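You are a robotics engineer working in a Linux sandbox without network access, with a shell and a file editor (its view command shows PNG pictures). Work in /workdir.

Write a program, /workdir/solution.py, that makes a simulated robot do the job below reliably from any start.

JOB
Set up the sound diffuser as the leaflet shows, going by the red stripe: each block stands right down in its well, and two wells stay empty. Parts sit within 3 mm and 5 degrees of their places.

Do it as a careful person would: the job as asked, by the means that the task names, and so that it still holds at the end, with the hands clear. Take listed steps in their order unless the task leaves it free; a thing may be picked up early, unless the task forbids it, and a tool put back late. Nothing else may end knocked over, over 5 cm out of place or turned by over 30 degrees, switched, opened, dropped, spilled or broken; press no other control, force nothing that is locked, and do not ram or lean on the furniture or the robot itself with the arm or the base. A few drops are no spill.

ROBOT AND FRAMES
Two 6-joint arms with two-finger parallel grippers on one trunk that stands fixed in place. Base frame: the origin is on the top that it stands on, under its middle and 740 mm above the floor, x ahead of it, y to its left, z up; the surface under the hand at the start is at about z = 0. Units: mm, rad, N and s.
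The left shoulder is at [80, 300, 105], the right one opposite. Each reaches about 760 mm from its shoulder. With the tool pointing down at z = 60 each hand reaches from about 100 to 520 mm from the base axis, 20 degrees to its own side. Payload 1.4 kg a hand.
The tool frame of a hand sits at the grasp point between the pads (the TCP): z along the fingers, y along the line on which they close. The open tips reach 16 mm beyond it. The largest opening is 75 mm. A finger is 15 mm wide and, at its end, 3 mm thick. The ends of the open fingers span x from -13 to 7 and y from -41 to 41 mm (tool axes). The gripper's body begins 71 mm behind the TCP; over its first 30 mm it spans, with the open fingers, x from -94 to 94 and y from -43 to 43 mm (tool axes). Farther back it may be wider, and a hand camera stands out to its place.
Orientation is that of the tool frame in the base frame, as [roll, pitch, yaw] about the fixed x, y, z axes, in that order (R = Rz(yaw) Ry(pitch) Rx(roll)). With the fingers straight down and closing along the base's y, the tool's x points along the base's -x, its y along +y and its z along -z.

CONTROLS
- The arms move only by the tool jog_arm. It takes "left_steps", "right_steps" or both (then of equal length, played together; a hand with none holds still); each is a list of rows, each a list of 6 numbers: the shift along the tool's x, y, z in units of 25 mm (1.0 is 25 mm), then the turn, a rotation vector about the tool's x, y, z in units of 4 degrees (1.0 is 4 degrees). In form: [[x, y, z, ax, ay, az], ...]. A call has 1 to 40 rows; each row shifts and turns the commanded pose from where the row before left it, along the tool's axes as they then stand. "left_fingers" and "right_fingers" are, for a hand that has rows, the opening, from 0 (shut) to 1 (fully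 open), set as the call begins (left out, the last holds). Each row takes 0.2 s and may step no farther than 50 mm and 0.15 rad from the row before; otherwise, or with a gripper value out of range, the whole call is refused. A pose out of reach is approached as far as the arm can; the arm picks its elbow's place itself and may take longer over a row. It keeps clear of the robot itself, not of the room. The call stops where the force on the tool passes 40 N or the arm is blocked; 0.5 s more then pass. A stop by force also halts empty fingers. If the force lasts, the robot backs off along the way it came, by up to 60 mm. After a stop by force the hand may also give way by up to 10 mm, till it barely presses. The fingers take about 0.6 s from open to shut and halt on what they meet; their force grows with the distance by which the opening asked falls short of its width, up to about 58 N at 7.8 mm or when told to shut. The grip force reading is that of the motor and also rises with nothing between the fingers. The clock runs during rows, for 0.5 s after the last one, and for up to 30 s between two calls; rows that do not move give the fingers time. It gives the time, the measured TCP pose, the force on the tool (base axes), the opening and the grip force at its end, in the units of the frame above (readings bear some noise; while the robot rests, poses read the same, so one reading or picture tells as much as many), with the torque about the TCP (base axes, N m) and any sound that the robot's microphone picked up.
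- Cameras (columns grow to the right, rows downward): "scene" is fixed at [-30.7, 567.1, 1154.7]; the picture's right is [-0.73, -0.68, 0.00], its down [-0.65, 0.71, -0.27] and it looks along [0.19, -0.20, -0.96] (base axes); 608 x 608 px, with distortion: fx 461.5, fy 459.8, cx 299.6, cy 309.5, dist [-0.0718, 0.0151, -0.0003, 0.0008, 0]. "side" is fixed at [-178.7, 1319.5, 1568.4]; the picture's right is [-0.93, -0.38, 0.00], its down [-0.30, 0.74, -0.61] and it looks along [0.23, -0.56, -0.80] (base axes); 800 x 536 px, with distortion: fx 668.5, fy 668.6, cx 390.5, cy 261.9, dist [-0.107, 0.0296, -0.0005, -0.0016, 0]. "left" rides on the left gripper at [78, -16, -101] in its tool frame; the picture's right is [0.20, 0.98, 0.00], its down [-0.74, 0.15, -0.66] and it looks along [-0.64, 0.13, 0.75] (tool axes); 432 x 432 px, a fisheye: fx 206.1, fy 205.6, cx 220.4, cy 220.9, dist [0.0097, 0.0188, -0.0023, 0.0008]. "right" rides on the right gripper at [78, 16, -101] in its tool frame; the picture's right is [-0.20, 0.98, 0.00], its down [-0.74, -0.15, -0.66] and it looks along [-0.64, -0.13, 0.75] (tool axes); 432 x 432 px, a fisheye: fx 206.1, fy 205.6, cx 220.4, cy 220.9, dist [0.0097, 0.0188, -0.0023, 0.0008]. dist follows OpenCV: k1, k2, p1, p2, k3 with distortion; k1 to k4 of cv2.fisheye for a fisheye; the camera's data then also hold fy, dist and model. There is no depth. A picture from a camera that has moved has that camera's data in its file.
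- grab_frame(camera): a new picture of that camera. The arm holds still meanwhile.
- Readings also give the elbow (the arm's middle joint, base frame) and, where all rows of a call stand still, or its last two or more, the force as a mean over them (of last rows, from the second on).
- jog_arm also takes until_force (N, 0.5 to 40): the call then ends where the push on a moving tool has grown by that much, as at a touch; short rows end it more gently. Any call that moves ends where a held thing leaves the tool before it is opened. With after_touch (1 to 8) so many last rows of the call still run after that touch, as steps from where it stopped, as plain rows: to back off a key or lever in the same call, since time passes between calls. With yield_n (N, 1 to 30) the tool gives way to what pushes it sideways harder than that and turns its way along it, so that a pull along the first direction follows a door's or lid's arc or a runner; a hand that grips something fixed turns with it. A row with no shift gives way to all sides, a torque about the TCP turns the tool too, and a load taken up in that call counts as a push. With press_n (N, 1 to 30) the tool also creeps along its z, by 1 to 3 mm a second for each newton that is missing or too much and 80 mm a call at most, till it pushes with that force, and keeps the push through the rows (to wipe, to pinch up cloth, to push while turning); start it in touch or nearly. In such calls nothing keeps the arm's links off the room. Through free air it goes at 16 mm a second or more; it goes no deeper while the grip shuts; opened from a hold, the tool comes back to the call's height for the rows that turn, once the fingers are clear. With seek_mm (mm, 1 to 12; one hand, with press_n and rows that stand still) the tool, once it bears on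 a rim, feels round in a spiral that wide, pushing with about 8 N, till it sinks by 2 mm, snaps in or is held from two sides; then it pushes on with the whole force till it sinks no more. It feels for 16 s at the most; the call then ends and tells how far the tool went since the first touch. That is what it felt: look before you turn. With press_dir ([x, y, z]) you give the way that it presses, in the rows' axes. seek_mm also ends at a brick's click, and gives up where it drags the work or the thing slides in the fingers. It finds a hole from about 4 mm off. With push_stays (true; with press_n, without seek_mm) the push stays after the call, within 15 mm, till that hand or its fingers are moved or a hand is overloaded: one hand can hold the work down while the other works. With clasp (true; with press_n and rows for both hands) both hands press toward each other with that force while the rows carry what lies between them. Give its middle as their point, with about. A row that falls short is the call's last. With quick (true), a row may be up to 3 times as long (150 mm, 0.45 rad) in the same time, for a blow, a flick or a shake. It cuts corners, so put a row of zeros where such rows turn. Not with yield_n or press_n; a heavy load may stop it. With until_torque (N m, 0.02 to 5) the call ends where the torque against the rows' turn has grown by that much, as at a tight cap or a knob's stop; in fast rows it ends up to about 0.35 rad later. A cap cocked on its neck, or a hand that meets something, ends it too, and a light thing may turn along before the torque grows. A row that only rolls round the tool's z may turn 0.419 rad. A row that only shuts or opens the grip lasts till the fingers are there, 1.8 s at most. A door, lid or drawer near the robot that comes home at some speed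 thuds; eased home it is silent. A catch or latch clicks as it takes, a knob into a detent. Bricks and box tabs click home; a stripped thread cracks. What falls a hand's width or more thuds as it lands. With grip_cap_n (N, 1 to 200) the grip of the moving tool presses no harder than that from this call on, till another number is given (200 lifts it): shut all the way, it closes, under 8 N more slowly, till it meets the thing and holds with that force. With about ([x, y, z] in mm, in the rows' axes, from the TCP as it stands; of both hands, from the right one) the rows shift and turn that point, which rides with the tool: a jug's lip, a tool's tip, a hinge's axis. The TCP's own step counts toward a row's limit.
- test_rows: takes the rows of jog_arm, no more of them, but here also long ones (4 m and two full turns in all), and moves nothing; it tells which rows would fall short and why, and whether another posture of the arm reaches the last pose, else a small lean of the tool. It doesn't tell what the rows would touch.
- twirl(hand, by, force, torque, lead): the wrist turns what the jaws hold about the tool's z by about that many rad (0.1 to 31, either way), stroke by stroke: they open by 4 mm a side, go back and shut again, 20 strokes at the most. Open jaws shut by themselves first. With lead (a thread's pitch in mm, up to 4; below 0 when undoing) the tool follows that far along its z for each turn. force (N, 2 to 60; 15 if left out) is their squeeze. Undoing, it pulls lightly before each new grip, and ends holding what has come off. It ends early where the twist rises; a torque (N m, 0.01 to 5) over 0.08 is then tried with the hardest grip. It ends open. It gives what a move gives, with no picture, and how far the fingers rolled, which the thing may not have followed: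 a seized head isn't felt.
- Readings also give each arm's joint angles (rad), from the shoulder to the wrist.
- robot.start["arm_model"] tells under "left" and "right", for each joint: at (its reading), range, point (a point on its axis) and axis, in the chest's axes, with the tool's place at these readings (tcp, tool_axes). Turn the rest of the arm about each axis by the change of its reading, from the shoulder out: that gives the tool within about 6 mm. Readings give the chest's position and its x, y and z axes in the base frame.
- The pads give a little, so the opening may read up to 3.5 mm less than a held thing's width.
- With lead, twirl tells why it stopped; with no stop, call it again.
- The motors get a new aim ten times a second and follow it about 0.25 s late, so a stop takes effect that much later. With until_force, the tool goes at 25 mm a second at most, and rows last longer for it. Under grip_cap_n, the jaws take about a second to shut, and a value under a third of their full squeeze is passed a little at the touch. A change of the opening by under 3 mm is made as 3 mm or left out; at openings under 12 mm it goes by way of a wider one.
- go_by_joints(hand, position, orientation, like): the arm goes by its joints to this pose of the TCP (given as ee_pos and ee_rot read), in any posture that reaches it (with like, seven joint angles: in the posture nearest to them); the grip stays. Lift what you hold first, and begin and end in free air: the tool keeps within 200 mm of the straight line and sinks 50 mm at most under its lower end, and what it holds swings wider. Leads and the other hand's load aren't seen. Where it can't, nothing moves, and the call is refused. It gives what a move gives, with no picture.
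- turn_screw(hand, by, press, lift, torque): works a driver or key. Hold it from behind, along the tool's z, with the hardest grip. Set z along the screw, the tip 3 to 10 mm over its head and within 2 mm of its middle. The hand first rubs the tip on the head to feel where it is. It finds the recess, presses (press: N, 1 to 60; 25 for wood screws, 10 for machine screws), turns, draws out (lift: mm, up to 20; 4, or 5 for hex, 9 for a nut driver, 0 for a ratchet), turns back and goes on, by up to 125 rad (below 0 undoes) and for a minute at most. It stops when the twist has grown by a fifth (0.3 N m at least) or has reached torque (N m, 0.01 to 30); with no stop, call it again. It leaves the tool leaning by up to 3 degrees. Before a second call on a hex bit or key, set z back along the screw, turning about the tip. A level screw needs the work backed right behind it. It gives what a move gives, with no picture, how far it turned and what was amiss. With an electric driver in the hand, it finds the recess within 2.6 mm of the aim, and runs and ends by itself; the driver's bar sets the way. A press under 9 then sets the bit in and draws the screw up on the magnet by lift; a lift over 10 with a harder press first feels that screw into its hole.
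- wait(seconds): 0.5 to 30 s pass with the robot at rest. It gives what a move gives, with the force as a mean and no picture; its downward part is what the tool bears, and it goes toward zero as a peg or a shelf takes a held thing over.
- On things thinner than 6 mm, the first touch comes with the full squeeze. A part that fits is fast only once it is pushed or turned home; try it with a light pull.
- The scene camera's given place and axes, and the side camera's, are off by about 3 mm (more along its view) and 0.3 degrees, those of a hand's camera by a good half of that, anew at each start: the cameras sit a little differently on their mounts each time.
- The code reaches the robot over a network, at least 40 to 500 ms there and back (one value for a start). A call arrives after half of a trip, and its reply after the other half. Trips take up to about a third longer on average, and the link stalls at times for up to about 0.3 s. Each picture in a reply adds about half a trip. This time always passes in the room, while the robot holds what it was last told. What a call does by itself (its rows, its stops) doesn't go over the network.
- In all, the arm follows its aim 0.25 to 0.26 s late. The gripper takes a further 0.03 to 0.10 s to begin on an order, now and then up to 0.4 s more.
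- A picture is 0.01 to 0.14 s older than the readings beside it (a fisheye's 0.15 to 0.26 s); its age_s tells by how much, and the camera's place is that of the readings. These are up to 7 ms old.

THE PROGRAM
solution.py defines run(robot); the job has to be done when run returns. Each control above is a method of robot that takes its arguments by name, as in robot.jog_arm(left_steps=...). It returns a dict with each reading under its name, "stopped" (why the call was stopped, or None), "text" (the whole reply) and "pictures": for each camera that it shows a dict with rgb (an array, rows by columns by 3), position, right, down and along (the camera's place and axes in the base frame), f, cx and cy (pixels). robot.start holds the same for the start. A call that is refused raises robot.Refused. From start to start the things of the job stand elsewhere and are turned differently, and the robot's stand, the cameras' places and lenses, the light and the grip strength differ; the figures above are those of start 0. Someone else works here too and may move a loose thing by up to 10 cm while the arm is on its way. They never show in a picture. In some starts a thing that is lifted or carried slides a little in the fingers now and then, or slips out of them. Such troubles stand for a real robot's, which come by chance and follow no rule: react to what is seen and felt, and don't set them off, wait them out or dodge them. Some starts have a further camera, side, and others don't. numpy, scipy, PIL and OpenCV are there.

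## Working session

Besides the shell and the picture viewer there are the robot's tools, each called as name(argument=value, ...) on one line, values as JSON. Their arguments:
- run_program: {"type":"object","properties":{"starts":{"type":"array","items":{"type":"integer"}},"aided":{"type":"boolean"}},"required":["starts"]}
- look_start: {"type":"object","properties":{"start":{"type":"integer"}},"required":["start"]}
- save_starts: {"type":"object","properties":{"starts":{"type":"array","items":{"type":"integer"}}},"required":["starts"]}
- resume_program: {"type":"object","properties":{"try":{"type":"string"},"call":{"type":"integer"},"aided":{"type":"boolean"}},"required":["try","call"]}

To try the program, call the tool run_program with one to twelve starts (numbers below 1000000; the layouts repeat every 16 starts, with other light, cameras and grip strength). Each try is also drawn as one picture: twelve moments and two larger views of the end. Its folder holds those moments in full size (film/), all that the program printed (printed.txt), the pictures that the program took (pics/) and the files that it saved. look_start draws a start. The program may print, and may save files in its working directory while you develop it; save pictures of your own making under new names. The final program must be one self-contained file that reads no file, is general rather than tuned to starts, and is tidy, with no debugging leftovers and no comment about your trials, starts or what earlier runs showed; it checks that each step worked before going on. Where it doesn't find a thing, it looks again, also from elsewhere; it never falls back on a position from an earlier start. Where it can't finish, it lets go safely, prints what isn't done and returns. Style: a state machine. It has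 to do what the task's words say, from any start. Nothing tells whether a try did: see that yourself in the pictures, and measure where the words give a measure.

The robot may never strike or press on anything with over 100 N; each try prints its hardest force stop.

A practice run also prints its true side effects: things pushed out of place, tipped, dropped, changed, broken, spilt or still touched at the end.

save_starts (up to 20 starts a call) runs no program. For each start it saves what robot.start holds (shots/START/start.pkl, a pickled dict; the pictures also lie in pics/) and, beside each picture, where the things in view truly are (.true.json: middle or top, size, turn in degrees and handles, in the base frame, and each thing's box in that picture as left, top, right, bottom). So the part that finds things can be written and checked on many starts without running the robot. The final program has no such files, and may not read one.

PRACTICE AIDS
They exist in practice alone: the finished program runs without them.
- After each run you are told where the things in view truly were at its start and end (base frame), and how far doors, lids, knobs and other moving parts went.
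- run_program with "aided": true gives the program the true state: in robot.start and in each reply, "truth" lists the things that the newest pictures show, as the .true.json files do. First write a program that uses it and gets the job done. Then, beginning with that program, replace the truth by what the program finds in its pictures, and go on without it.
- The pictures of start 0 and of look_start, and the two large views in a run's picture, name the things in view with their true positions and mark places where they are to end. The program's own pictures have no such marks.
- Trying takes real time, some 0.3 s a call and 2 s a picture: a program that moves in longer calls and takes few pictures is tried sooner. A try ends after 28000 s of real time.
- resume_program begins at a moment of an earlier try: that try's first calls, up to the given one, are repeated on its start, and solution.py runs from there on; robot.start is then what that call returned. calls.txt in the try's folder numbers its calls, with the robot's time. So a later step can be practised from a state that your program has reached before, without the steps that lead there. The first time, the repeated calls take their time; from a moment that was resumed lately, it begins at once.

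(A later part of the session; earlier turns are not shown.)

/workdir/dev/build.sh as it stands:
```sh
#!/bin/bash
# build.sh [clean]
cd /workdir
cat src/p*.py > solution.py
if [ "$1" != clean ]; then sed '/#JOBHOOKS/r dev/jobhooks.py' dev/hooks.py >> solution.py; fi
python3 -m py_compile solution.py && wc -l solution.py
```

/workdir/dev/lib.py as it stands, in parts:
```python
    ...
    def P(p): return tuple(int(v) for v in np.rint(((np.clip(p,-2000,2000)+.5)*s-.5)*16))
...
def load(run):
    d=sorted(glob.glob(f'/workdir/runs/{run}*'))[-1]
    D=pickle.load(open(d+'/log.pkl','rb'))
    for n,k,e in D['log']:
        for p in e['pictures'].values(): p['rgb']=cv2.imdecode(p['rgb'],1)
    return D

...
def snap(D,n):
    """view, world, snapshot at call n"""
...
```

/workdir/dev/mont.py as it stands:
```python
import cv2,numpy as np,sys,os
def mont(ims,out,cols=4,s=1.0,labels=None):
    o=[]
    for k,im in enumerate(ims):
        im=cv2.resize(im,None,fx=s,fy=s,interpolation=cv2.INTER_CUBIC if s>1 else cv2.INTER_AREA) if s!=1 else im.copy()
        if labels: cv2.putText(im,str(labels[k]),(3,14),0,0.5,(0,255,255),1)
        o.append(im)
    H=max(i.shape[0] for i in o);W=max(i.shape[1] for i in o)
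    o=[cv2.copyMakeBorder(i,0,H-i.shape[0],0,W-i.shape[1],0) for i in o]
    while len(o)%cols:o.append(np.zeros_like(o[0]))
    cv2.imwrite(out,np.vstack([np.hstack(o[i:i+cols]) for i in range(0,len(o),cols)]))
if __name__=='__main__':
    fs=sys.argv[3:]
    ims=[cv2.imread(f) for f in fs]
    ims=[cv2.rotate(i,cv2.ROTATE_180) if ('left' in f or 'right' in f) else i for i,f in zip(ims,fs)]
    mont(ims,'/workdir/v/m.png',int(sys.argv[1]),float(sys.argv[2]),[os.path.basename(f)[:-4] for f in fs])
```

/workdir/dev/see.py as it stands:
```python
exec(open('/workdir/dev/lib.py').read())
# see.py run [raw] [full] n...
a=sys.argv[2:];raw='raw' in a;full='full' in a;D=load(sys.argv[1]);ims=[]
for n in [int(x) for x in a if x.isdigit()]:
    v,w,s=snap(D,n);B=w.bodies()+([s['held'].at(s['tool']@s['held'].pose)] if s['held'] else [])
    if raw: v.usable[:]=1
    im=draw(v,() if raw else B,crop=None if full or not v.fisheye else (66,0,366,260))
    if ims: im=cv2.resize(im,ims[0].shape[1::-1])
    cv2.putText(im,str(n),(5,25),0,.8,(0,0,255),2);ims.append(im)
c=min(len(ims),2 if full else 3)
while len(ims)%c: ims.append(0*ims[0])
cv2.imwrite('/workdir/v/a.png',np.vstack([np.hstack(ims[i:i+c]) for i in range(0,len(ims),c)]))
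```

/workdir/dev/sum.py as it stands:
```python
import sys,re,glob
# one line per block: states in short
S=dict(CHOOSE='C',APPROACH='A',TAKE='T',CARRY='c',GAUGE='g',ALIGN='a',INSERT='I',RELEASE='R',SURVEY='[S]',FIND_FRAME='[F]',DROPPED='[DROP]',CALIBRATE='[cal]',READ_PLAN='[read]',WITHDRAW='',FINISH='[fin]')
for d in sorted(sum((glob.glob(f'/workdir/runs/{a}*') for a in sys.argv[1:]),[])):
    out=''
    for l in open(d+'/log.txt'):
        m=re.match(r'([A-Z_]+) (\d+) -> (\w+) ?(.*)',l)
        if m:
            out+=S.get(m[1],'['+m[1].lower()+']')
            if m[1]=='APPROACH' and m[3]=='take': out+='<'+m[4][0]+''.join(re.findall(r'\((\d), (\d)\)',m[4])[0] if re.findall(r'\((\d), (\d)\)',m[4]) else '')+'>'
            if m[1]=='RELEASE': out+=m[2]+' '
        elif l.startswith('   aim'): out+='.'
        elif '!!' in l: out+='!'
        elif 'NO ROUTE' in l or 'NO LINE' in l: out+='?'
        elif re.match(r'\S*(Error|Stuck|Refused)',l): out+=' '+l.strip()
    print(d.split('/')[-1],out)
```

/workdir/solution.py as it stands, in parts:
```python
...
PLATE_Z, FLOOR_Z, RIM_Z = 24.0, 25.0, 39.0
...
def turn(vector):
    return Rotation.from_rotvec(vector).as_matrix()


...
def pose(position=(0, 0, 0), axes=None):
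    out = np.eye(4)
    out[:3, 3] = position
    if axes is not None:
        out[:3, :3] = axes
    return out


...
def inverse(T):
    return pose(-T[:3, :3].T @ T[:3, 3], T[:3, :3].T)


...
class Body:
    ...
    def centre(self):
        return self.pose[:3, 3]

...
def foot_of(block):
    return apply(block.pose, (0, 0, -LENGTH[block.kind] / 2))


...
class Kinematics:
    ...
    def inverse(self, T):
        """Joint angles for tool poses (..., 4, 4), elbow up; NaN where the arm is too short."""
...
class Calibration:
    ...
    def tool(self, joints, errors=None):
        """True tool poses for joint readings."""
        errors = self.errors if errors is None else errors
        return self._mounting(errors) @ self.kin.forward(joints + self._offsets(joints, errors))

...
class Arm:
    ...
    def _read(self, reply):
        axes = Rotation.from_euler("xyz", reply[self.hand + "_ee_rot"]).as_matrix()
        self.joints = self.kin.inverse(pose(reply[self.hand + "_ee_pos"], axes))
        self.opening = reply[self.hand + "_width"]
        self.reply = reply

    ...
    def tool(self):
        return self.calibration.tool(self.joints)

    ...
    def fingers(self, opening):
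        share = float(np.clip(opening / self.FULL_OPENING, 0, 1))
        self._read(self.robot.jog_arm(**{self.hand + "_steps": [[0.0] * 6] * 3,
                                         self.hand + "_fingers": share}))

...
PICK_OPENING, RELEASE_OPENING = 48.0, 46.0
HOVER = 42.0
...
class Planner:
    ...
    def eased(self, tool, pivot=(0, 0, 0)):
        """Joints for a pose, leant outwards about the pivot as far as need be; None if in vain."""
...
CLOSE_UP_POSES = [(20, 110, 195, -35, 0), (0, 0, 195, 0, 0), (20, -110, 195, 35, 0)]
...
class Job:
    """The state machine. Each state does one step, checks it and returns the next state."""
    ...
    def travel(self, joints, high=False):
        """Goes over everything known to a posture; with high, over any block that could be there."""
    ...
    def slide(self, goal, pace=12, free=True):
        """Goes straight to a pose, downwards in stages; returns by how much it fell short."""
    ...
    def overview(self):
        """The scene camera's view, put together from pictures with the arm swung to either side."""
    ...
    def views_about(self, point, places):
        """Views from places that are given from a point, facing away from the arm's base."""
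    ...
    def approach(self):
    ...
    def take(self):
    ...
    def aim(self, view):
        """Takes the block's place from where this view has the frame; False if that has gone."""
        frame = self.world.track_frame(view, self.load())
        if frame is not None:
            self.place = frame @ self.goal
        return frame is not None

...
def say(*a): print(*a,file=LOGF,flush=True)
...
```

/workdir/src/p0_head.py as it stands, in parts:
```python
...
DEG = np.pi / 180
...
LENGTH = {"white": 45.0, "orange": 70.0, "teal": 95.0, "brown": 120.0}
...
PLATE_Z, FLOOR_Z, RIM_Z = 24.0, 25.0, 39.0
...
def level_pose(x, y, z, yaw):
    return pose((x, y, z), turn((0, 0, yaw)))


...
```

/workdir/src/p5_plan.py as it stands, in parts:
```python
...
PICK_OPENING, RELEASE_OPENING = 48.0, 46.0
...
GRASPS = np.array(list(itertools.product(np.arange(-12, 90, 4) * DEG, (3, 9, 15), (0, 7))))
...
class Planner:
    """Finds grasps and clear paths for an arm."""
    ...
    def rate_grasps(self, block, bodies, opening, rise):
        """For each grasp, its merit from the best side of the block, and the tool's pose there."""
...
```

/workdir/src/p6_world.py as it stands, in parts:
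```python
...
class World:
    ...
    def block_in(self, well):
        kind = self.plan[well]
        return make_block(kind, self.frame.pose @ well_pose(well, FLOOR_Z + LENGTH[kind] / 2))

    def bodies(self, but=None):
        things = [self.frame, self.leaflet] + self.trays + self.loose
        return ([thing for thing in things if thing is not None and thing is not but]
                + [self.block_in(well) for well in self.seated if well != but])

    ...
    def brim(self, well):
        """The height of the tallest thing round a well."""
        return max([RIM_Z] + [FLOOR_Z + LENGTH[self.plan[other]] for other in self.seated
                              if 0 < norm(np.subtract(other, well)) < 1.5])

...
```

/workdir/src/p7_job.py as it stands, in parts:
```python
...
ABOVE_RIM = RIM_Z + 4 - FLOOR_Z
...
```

```bash
cd /workdir; python3 dev/sum.py 018; tail -25 runs/018_start8/log.txt | cut -c1-170; tail -22 runs/018_start9/log.txt | cut -c1-170
```

```text
018_start11 [F][cal][read][S]CA<w01>Tc.g.aIR56 CA<w13>Tc..gc.g..aIR78 CA<w24>Tc.g.aIR95 CA<w20>Tc.g.aIR111 CA<w31>Tc.g..aIR130 CA<o33>Tc.g.aIR145 CA<o10>Tc.g..aIR164 CA<o04>Tc.g..aIR184 CA<o12>Tc.g..aIR201 CA<t34>Tc.g..aIR218 CA<t30>Tc.g.aIR235 CA<t23>Tc.g.aIR251 CA<t11>Tc.g..aIR269 CA<b32>Tc.g..aIR288 CA<b03>Tc.g..aIR305 CA<b21>Tc.g..aIR324 CA<b00>Tc.g..aIR342 CA<b14>Tc.g..aIR362 C[fin]
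018_start12 [F][cal][read][S]CA<w20>Tc.g.aIR56 CA<w01>Tc.g.aIR72 CA<w31>Tc.g.aIR89 CA<w13>Tc.g.aIR106 CA<w24>Tc....gc.g.aIR129 CA<o33>Tc.g.aIR144 CA<o10>Tc.g.aIR161 CA<o04>Tc.g..aIR181 CA<o12>Tc.g..aIR198 CA<t30>Tc.g...aIR219 CA<t23>T!c[DROP][S]CA<t34>Tc..gc.g....aIR255 CA<t23>Tc.g..aIR274 CA<t11>Tc.g..aIR292 CA<b32>Tc.g.aIR308 CA<b03>Tc.g..aIR326 CA<b21>Tc.g.aIR343 CA<b00>Tc.g..aIR361 CA<b14>Tc.g..aIR381 C[fin]
018_start6 [F][cal][read][S]CA<w24>Tc.g.aIR79 CA<w13>Tc.g..aIR98 CA<w01>Tc.g.aIR115 CA<w20>Tc.g.aIR131 CA<w31>Tc.g.aIR148 CA<o33>Tc.g.aIR163 CA<o10>Tc.g.aIR180 CA<o04>Tc.g.aIR197 CA<o12>Tc.g.aIR212 CA<t30>Tc.g.aIR229 CA<t34>Tc.g..aIR247 CA<t23>Tc.g..aIR266 CA<t11>Tc.g?ac.g.aIR285 CA<b32>Tc.g.aIR302 CA<b03>Tc.g....aIR324 CA<b00>Tc.g.aIR340 CA<b21>Tc.g..aIR359 CA<b14>Tc.g..aIR378 C[fin]
018_start7 [F][cal][read][S]CA<w01>Tc.g..aIR76 CA<w24>Tc.g.aIR93 CA<w20>Tc.g.aIR109 CA<w31>Tc.g...aIR130 CA<w13>Tc.g..aIR147 CA<o10>TCA<o10>Tc.g.aIR170 CA<o33>Tc.g.aIR185 CA<o04>Tc.g...aIR207 CA<o12>Tc.g.aIR223 CA<t30>Tc.g..aIR242 CA<t34>Tc.g.aIR258 CA<t23>Tc.g..aIR277 CA<t11>Tc.g.aIR293 CA<b32>Tc.g..aIR312 CA<b03>Tc.g..aIR330 CA<b00>Tc.g....aIR352 CA<b21>Tc.g...aIR373 CA<b14>Tc.g...aIR395 C[fin]
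018_start8 [F][cal][read][S]CA<w13>Tc.g..aIR58 CA<w24>Tc.g.aIR75 CA<w31>Tc.g.aIR91 CA<w20>Tc.g..aIR109 CA<w01>Tc.g.aIR124 CA<o33>Tc.g.aIR139 CA<o10>Tc.g.aIR156 CA<o04>Tc.g.aIR174 CA<o12>Tc.g.aIR189 CA<t34>Tc.g.aIR204 CA<t30>Tc.g.aIR221 CA<t23>Tc.g.aIR237 CA<t11>Tc.g...aIR257 CA<b32>Tc.g.aIR275 CA<b03>Tc.g..aIR292 CA<b21>Tc.g..aIR311 CA<b14>Tc.g.aIR328  <run_path>.Stuck: no grasp
018_start9 [F][cal][read][S]CA<w01>Tc.g.aIR55 CA<w24>Tc.g.aIR70 CA<w31>Tc.g...aIR89 CA<w13>Tc.g.aIR104 CA<w20>Tc.g.aIR121 CA<o33>Tc.g..aIR139 CA<o10>Tc.g..aIc.g..aIR166 CA<o04>Tc..gc.g..aIR190 CA<o12>Tc.g.aIR205 CA<t30>Tc.g..aIR224 CA<t34>Tc.?.gc.g.aIR242 CA<t23>Tc.g.aIR259 CA<t11>Tc.g?ac.g..aIR280 CA<b32>Tc.g.aIR296 CA<b03>Tc.g..aIR313 CA<b00>Tc.g.aIR330 CA<b21>T!c[DROP] <run_path>.Stuck: could not find every brown block
   aim 319 True [ -2.1   0.5 132.5] 68/0.76/0.80 [254.8 262.2] 0.8
   load 319 [33.4  0.  46.2] -35.9 -> [32.8  0.4 46.2] -35.5 d 1.7 trust 1.51 59/0.80 59/0.80 42/0.57
GAUGE 319 -> align 
   move 320 t 1066.1 [232.8 181.5 246.2] err [ 0.3  0.5  0.2  0.5  0.1 -0.1] F [0.1, -2.1, 1.8] w 35.5 
   move 321 t 1068.0 [233.3 180.7 217.5] err [-0.3  0.1  0.3  0.1  0.  -0.2] F [0.9, -1.5, 0.8] w 35.5 
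   move 322 t 1069.9 [235.  180.2 188.6] err [ 0.3 -0.   0.1  0.4  0.1 -0.1] F [0.5, -0.9, 0.1] w 35.5 
   move 323 t 1073.8 [236.  179.8 159.9] err [ 0.3 -0.1  0.   0.2  0.1  0. ] F [0.9, 0.1, 0.2] w 35.5 
   aim 324 True [-0.2  0.6 17.9] 177/0.85/0.80 [255.3 262. ] 0.8
ALIGN 324 -> insert 
   move 325 t 1079.2 [236.2 179.1 141.6] err [ 0.6 -0.2  1.1  0.  -0.2 -0.1] F [-0.3, 0.2, 1.4] w 35.5 
INSERT 325 -> release 
   fingers 46.0 46.4 0.0 [0.1, 0.71, -0.54]
   move 327 t 1084.7 [236.2 179.3 171.6] err [ 0.6 -0.  -0.4  0.  -0.3 -0.1] F [1.0, 0.6, -0.7] w 46.4 
RELEASE 328 -> choose 
Traceback (most recent call last):
  File "solution.py", line 1761, in run
    try: Job(REC).run()
         ~~~~~~~~~~~~^^
  File "solution.py", line 1383, in run
    state = state()
  File "solution.py", line 1714, in g
    r=f(*a,**k);after(r,*a,**k);return r
  File "solution.py", line 1570, in choose
    raise Stuck("no grasp")
<run_path>.Stuck: no grasp
   confirm 371 1  
   review 371 1  
   move 372 t 1188.8 [176.4 733.8 200.7] err [-0.1 -0.8  0.7  0.   0.   0.2] F [-0.4, -0.6, -1.0] w 48.4 
   confirm 373 1  
   review 373 1  
   move 374 t 1195.4 [ 11.  573.7 199. ] err [-0.5 -2.  -1.  -0.4 -0.  -0.1] F [0.3, 0.1, 0.6] w 48.4 
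   confirm 375 1  
   review 375 1  
   move 376 t 1201.5 [-18.1 742.9 201.3] err [-0.  -0.3  1.3 -0.2 -0.1  0.1] F [0.8, -2.8, -3.4] w 48.4 
   confirm 377 1  
   review 377 1  
Traceback (most recent call last):
  File "solution.py", line 1761, in run
    try: Job(REC).run()
         ~~~~~~~~~~~~^^
  File "solution.py", line 1383, in run
    state = state()
  File "solution.py", line 1714, in g
    r=f(*a,**k);after(r,*a,**k);return r
  File "solution.py", line 1548, in survey
    raise Stuck("could not find every " + " and ".join(world.missing()) + " block")
<run_path>.Stuck: could not find every brown block
```

View /workdir/runs/018_start6/film.png

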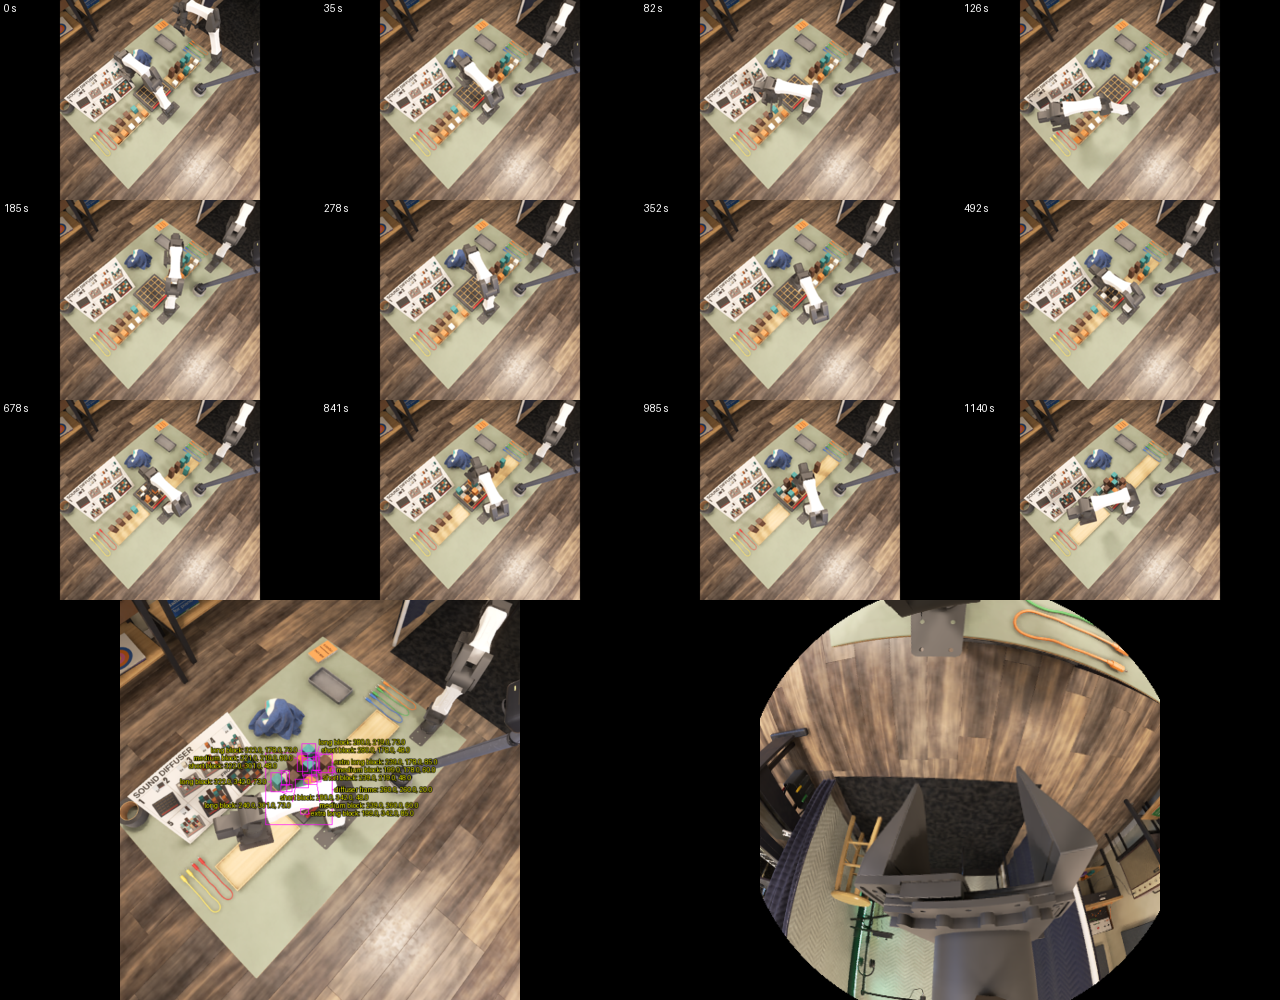

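```bash
cd /workdir && for r in 018_start9 018_start12; do grep -B4 -A12 '!!' runs/$r/log.txt | cut -c1-170; done; grep -B8 -A3 "TAKE.*choose" runs/018_start7/log.txt | cut -c1-170; grep -B5 -A8 "NO LINE" runs/018_start6/log.txt | cut -c1-170
```

```text
   move 334 t 1054.0 [251.5  55.  158.9] err [-0.   0.3  0.9  0.1 -0.2 -0. ] F [0.0, 0.3, -0.9] w 46.1 
   move 335 t 1058.0 [252.3  56.2 121.6] err [ 0.8  1.5  0.6  0.  -0.3  0.2] F [0.1, -0.4, 0.0] w 46.1 
   fingers 0 35.1 60.2 [-0.25, -0.19, 0.36]
TAKE 336 -> carry 
   !! 337 jog_arm {'stopped': 'stopped in row 6 (left hand): the held thing left the tool; the commanded pose is now the measured one', 'stopped in row 6 (left hand)': 't
   move 337 t 1062.3 [250.4  59.9 247.7] err [ -17.4 -229.1  -25.    -1.8   -0.8  -89.2] F [-0.3, -0.9, -0.2] w 0.0 FAILED
CARRY 337 -> dropped 
   fingers 48.0 48.4 0.2 [0.09, -0.4, 0.01]
DROPPED 338 -> survey 
   confirm 339 1  
   review 339 1  
   move 340 t 1071.3 [280.8  20.6 200. ] err [-0.6 -0.2 -0.1  0.1 -0.1  0. ] F [0.9, -1.6, 0.2] w 48.4 
   confirm 341 1  
   review 341 1  
   move 342 t 1077.8 [202.3 157.7 199.9] err [ 0.8 -0.9 -0.1 -0.  -0.1 -0. ] F [1.1, -1.0, 0.6] w 48.4 
   move 344 t 1086.5 [111.7 493.8 199.7] err [-0.2  0.7 -0.3 -0.   0.2 -0. ] F [-1.9, -0.3, 0.5] w 48.4 
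   confirm 345 1  
   move 224 t 666.7 [247.3 478.3 104.2] err [ 1.6 -0.3  1.1  0.1 -0.6 -0.2] F [0.2, 0.3, 0.2] w 46.3 
   move 225 t 670.1 [246.  479.4  84.7] err [ 0.9  0.6  0.8  0.1 -0.3  0.1] F [1.3, 0.6, 0.9] w 46.3 
   fingers 0 35.3 50.7 [0.81, 0.95, 0.91]
TAKE 226 -> carry 
   !! 227 jog_arm {'stopped': 'stopped in row 5 (left hand): the held thing left the tool; the commanded pose is now the measured one', 'stopped in row 5 (left hand)': 't
   move 227 t 673.7 [246.1 478.2 194.2] err [-39.1 252.4   5.4   0.3  -0.4  91.5] F [0.0, 0.7, -0.2] w 0.0 FAILED
CARRY 227 -> dropped 
   fingers 48.0 47.7 0.2 [0.11, 0.05, 0.11]
DROPPED 228 -> survey 
   confirm 229 7  
   review 229 8 +t(246,488,52|1,0|2.7) 
SURVEY 229 -> choose 
CHOOSE 229 -> approach t(251,-70,51|2,0|2.8) (3, 4) grasp [-0.   0.  32.5] lean 8 head -88 gap [12.7]
   fingers 48.0 47.7 0.1 [0.14, -0.21, 0.32]
   move 232 t 689.8 [250.8 -70.  126.1] err [-0.4  0.4  0.6  0.2  0.1 -0.1] F [-1.6, 1.9, -1.1] w 47.7 
   confirm 233 8  
APPROACH 233 -> take t(252,-71,52|2,0|2.8) (3, 4) grasp [-0.   0.  32.5] lean 8 head -88 gap [15.2]
CHOOSE 147 -> approach o(181,706,40|36,0|1.2) (1, 0) grasp [ 0. -0. 26.] lean 8 head 126 gap [13.7]
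   fingers 48.0 49.0 0.1 [-0.7, -0.11, -0.81]
   move 150 t 522.6 [180.8 705.4 109.4] err [-0.5 -0.7  1.3 -0.   0.  -0. ] F [-0.6, -3.6, -2.3] w 49.0 
   confirm 151 13  
APPROACH 151 -> take o(181,706,40|36,0|1.2) (1, 0) grasp [ 0. -0. 26.] lean 8 head 126 gap [13.7]
   move 152 t 526.7 [181.1 705.  102.6] err [-0.2 -1.  -0.5 -0.1 -0.   0.1] F [-0.8, -2.8, -0.6] w 49.0 
   move 153 t 530.6 [197.8 713.7  86.5] err [16.9  7.7 20.8  3.6 -4.6 -0.5] F [0.8, -4.0, 3.7] w 49.3 
   move 154 t 534.4 [181.2 705.3 108.6] err [-0.1 -0.7  0.5  0.  -0.1 -0.1] F [-0.3, -2.0, -0.4] w 49.0 
TAKE 154 -> choose 
CHOOSE 154 -> approach o(181,706,40|36,0|1.2) (1, 0) grasp [ 0. -0. 26.] lean 8 head 126 gap [13.7]
   fingers 48.0 49.0 0.0 [-0.56, -1.89, -1.1]
   move 156 t 539.6 [181.1 706.8 107.6] err [-0.2  0.8 -0.5 -0.  -0.2  0. ] F [0.4, -1.4, -1.3] w 49.0 
   move 274 t 870.5 [208.6 307.1 197.4] err [-1.7  1.1 -0.2 -0.   0.3  0.1] F [-0.1, 0.0, -0.4] w 35.5 
CARRY 274 -> gauge 
   aim 275 True [-3.2  2.  83.9] 212/0.67/0.78 [260.3 265.9] -0.0
   load 275 [ 5.4 -0.  45.2] -8.0 -> [ 4.4 -0.4 44.9] -7.7 d 1.5 trust 1.57 37/0.77 38/0.79 38/0.79
GAUGE 275 -> align 
   NO LINE [-0.2 -0.7  2.   1.5  1.7  1.3] [240.5 305.3 201.7]
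ALIGN 276 -> carry 
   move 277 t 875.6 [210.2 304.6 196.5] err [-0.8  0.3 -0.5 -0.1  0.2 -0. ] F [-0.2, -1.7, -1.1] w 35.5 
CARRY 277 -> gauge 
   aim 278 True [-1.7 -1.1 83.2] 221/0.69/0.79 [260.4 267.1] 0.2
   load 278 [ 4.4 -0.4 44.9] -7.7 -> [ 4.2 -0.3 45.2] -7.5 d 0.5 trust 1.63 40/0.83 40/0.83 40/0.83
GAUGE 278 -> align 
   move 279 t 878.6 [225.8 305.3 168.3] err [ 0.5  0.   2.3  0.1 -0.4  0.1] F [-0.7, 2.4, -1.1] w 35.5 
   move 280 t 882.8 [241.  306.3 136.8] err [ 0.5  0.2  1.  -0.1 -0.1 -0.1] F [1.1, 0.8, -0.3] w 35.5 
```

```bash
cd /workdir && grep -A48 READ_PLAN runs/018_start6/log.txt | grep -v move | cut -c1-200; grep -h "   load" runs/018*/log.txt | awk '{for(i=1;i<=NF;i++) if($i=="d" && $(i+1)>3) print}' | cut -c1-170
```

```text
READ_PLAN 27 -> survey 
   confirm 30 15 ~o(186,709,40|-1,0|2.7)5 ~b(257,675,65|5,0|2.9)4 
   review 30 15  
   confirm 32 15  
   review 32 16 +o(186,642,40|3,0|2.8) 
   confirm 34 16  
   review 34 16  
   confirm 36 16  
   review 36 17 +w(183,93,27|3,0|2.9) 
   confirm 38 17  
   review 38 17  
   confirm 39 17  
   review 39 17  
   confirm 41 17  
   review 41 17  
   confirm 45 17  
   review 45 17  [[219.0, 570.0], [216.0, -39.0]]
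   confirm 47 17  
   review 47 17  
   confirm 49 17  
   review 49 17  
   confirm 51 17  
   review 51 17  
   confirm 53 17  
   review 53 17  
   confirm 55 17  
   review 55 17  
   confirm 57 17  
   review 57 17  
   confirm 59 17  
   review 59 17  
   confirm 61 17  
   review 61 17  
   load 66 [-0.7 -0.  19.7] -0.0 -> [-2.2  0.1 20.9] -2.6 d 3.2 trust 1.74 32/0.86 36/0.97 28/0.76
   load 114 [ 7.4 -0.  21.4] -16.3 -> [ 6.1 -0.8 18.7] -10.7 d 5.6 trust 1.39 13/0.30 25/0.58 29/0.69
   load 116 [ 7.4 -0.  21.4] -16.3 -> [ 6.   0.1 21.1] -27.6 d 7.1 trust 1.42 21/0.49 24/0.71 25/0.71
   load 118 [ 7.4 -0.  21.4] -16.3 -> [ 3.7  0.4 21. ] -16.4 d 3.8 trust 1.61 13/0.31 36/0.92 36/0.92
   load 120 [ 7.4 -0.  21.4] -16.3 -> [ 4.   0.5 21.3] -17.1 d 3.9 trust 1.47 7/0.21 25/0.78 27/0.82
   load 238 [ 4.   0.  30.6] -7.7 -> [ 3.4 -0.1 35. ] -7.4 d 4.6 trust 1.61 31/0.63 36/0.75 36/0.75
   load 240 [ 4.   0.  30.6] -7.7 -> [ 3.3 -0.1 35.1] -7.5 d 4.7 trust 1.63 34/0.69 37/0.77 37/0.77
   load 177 [ 1.7 -0.  22. ] -3.9 -> [ 0.8 -0.4 26.2] 0.0 d 6.5 trust 1.67 24/0.59 34/0.81 34/0.83
   load 179 [ 1.7 -0.  22. ] -3.9 -> [ 1.1 -0.6 26. ] -0.2 d 6.0 trust 1.56 24/0.55 23/0.70 24/0.73
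   load 232 [10.6 -0.  31.2] -19.8 -> [ 8.5 -0.2 31. ] -21.1 d 3.4 trust 1.79 53/0.95 55/0.98 55/0.96
   load 233 [10.6 -0.  31.2] -19.8 -> [ 8.5 -0.2 31. ] -21.0 d 3.4 trust 1.78 52/0.93 53/0.95 53/0.93
```

```bash
cd /workdir && cat > dev/t21.py <<'E'
exec(open('/workdir/dev/lib.py').read())
D=load('018_start8');v,w,s=snap(D,328);P=Planner(s['cal'])
import itertools
print(P.kin.limits)
for x in (260,250,240,230,220,310,350):
    w.frame.pose=level_pose(x,260,0,0);out=[]
    for well,kind in sorted(w.plan.items(),key=lambda a:LENGTH[a[1]]):
        if well[0]>1 and x<300: continue
        w.seated=[o for o in w.plan if o!=well and LENGTH[w.plan[o]]<=LENGTH[kind]]
        r=[]
        for rise in (w.brim(well)+10-FLOOR_Z,(w.brim(well)+10-FLOOR_Z)/2,ABOVE_RIM):
            m,T=P.rate_grasps(w.block_in(well),w.bodies(),RELEASE_OPENING,rise)
            l=GRASPS[np.isfinite(m),0]/DEG
            r.append(f"{l.min():.0f}..{l.max():.0f}" if len(l) else '-')
        out.append(f"{kind[0]}{well[0]}{well[1]} "+'/'.join(r))
    print(x,' | '.join(out))
E
time python3 dev/t21.py; python3 - <<'E'
import json
for i in range(16):
    t=json.load(open(f'/workdir/shots/{i}/pics/000_scene.true.json'))['things'][0];print(t['centre'][:2],t['yaw'],end='; ')
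E
```

```text
[[-2.58  3.02]
 [-1.54  2.06]
 [ 0.03  3.05]
 [-1.54  1.54]
 [ 0.03  3.11]
 [-2.06  2.06]]
260 w01 -12..32/-12..32/-12..32 | w13 -12..56/-12..56/-12..56 | o04 -12..72/-12..72/-12..72 | o10 -12..32/-12..44/-12..48 | o12 -12..36/-12..48/-12..48 | t11 12..24/-12..24/-12..32 | b00 32..32/12..32/-4..32 | b03 -/16..60/-12..64 | b14 32..64/8..64/-12..64
250 w01 -12..32/-12..32/-12..32 | w13 -12..52/-12..56/-12..56 | o04 -12..68/-12..68/-12..68 | o10 -12..32/-12..44/-12..44 | o12 -12..36/-12..44/-12..44 | t11 12..24/-12..24/-12..28 | b00 -/12..32/-4..32 | b03 -/20..52/-12..60 | b14 32..64/8..64/-8..64
240 w01 -12..28/-12..28/-12..28 | w13 -12..52/-12..56/-12..56 | o04 -12..60/-12..64/-12..64 | o10 -12..28/-12..40/-12..44 | o12 -12..32/-12..44/-12..44 | t11 12..20/-12..20/-12..24 | b00 -/16..32/0..32 | b03 -/24..44/4..52 | b14 36..64/12..64/-8..64
230 w01 -12..24/-12..28/-12..28 | w13 -12..52/-12..56/-12..56 | o04 -12..56/-12..64/-12..64 | o10 -12..24/-12..36/-12..40 | o12 -12..32/-12..40/-12..44 | t11 16..20/-8..20/-12..24 | b00 -/20..36/0..36 | b03 -/28..36/4..48 | b14 44..48/12..64/-8..64
220 w01 -12..20/-12..28/-12..24 | w13 -12..52/-12..52/-12..52 | o04 -12..52/-12..56/-12..60 | o10 -8..24/-12..36/-12..40 | o12 -12..28/-12..40/-12..40 | t11 16..20/0..20/-12..20 | b00 -/24..32/4..36 | b03 -/-/8..40 | b14 -/12..64/-8..64
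310 w01 -12..36/-12..36/-12..36 | w13 -12..56/-12..56/-12..56 | w20 -12..48/-12..48/-12..48 | w24 -12..56/-12..56/-12..56 | w31 -12..44/-12..48/-12..48 | o04 -12..60/-12..60/-12..60 | o10 -12..48/-12..52/-12..52 | o12 -12..48/-12..52/-12..52 | o33 -12..52/-12..52/-12..52 | t11 8..56/-12..56/-12..56 | t23 12..60/-12..60/-12..60 | t30 -12..64/-12..64/-12..64 | t34 16..52/0..52/-12..52 | b00 20..40/4..40/-12..40 | b03 28..68/8..68/-12..68 | b14 24..64/8..64/-12..64 | b21 24..64/8..64/-12..64 | b32 24..44/8..44/-12..44
350 w01 -12..40/-12..40/-12..40 | w13 -12..56/-12..56/-12..56 | w20 -12..52/-12..52/-12..52 | w24 -12..60/-12..60/-12..60 | w31 -12..44/-12..52/-12..52 | o04 -12..56/-12..56/-12..56 | o10 -12..52/-12..52/-12..52 | o12 -12..52/-12..52/-12..52 | o33 -12..52/-12..52/-12..52 | t11 8..56/-12..56/-12..56 | t23 12..64/-12..64/-12..64 | t30 -12..64/-12..64/-12..64 | t34 20..52/8..52/-12..52 | b00 16..64/4..64/-12..64 | b03 24..64/8..64/-12..64 | b14 24..64/8..64/-12..64 | b21 24..68/8..68/-12..68 | b32 24..44/12..44/-12..44
[260.0, 260.0] -90.0; [260.0, 260.0] -90.0; [260.0, 263.0] -90.0; [260.0, 260.0] -90.0; [260.0, 260.0] -90.0; [260.0, 260.0] -90.0; [260.0, 260.0] -90.0; [260.0, 260.0] -90.0; [256.0, 261.0] -89.0; [260.0, 260.0] -90.0; [260.0, 260.0] -90.0; [260.0, 260.0] -90.0; [260.0, 260.0] -90.0; [260.0, 260.0] -90.0; [260.0, 260.0] -90.0; [260.0, 260.0] -90.0; 
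real	0m19.920s
user	0m18.814s
sys	0m0.282s
```

```bash
cd /workdir && python3 - <<'E'
exec(open('/workdir/dev/lib.py').read())
D=load('017_start10')
for t in D['log'][260][2]['truth']:
    if t['name']=='medium block': print(t)
E
python3 dev/see.py 018_start9 full 339 341 345 347
```

```text
{'name': 'medium block', 'centre': [240.0, 260.0, 60.0], 'size': [36.0, 36.0, 70.0], 'yaw': 180.0, 'tilt': 0, 'foot_top_z': [25.0, 95.0]}
{'name': 'medium block', 'centre': [322.0, 219.0, 60.0], 'size': [36.0, 36.0, 70.0], 'yaw': 90.0, 'tilt': 0, 'foot_top_z': [25.0, 95.0]}
{'name': 'medium block', 'centre': [198.0, 178.0, 60.0], 'size': [36.0, 36.0, 70.0], 'yaw': 0.0, 'tilt': 0, 'foot_top_z': [25.0, 95.0]}
{'name': 'medium block', 'centre': [189.0, 50.0, 23.0], 'size': [36.0, 36.0, 70.0], 'yaw': 10.0, 'tilt': 90, 'foot_top_z': [5.0, 41.0]}
```

View /workdir/v/a.png

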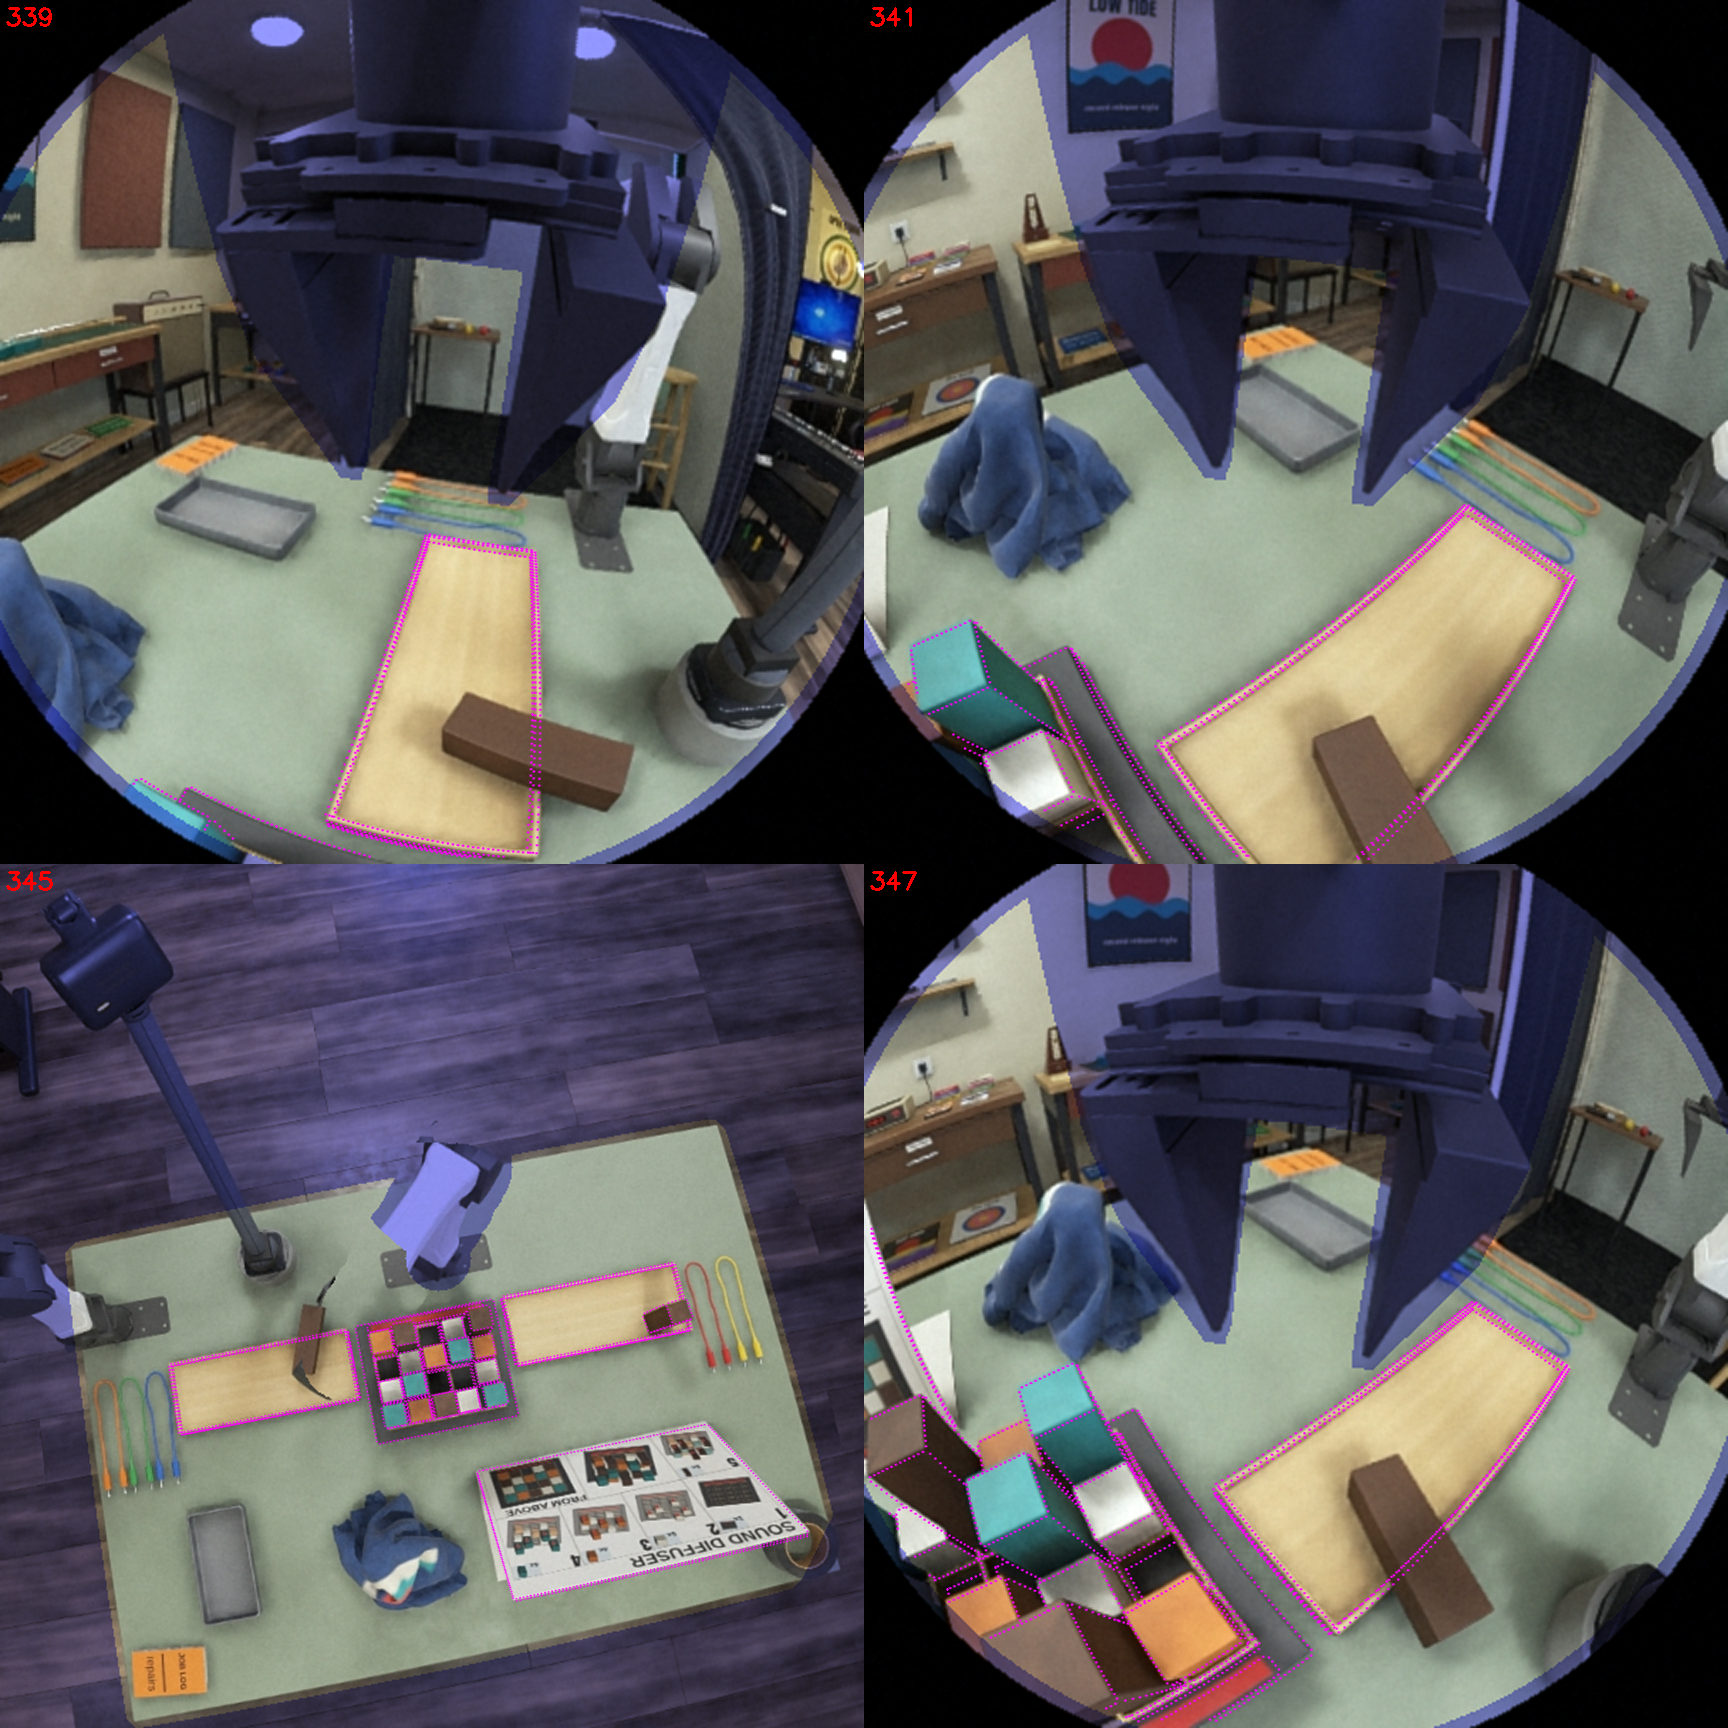

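```bash
cd /workdir && cat > dev/drops.py <<'E'

_choose=Job.choose
def choose(s):
    if not hasattr(s,'rng'):
        s.rng=np.random.default_rng(int(abs(s.robot.start['pictures']['scene']['position'][0])*100));s.N=s.rng.choice([0,4,7,10]);s.nd=0;say('N',s.N)
    w,rng=s.world,s.rng
    if len(w.seated)<s.N: return _choose(s)
    if s.nd>=7: return None
    for b in rng.permutation(w.loose):
        m,T=s.planner.rate_grasps(b,w.bodies(but=b),PICK_OPENING,HOVER)
        if np.isfinite(m).any(): break
    else: return None
    s.block=b;s.grasp=inverse(b.pose)@T[m.argmax()]
    s.approach()
    if b not in w.loose or b.trust<2: 
        if b in w.loose: w.loose.remove(b)
        return s.choose
    s.take()
    if not s.held: w.loose.remove(b);return s.choose
    s.nd+=1
    if s.nd in (3,6):
        p=np.r_[w.frame.centre[:2]+rng.uniform(-1,1,2)*(70,130),max([RIM_Z]+[FLOOR_Z+LENGTH[w.plan[x]] for x in w.seated])+16]
    else: p=foot_of(b)+(0,0,rng.uniform(30,55))
    T=s.arm.tool;f=foot_of(s.load()[0])
    T=pose(p,turn(np.r_[rng.normal(0,6*DEG,2),0]))@pose(-f)@T
    q=s.planner.eased(T,foot_of(s.held))
    if s.nd in (3,6): s.travel(q)
    else: s.slide(s.calibration.tool(q))
    if s.nd not in (3,6):
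        a=rng.uniform(0,6.28);d=s.arm.aim[:3,:3].T@np.r_[np.cos(a),np.sin(a),0]*14
        r=s.robot.jog_arm(left_steps=[np.r_[d/25,0,0,0].tolist(),np.r_[-d/25,0,0,0].tolist()],left_fingers=.64);s.arm._read(r)
    s.arm.fingers(48);s.held=None
    say('DROP',len(REC.log),b.kind,p)
    for v in s.views_about(p,CLOSE_UP_POSES): pass
    if s.nd in (2,5,7): s.overview()
    return s.choose
Job.choose=choose
E
dev/build.sh; cat dev/drops.py >> solution.py
```

```text
1765 solution.py
```

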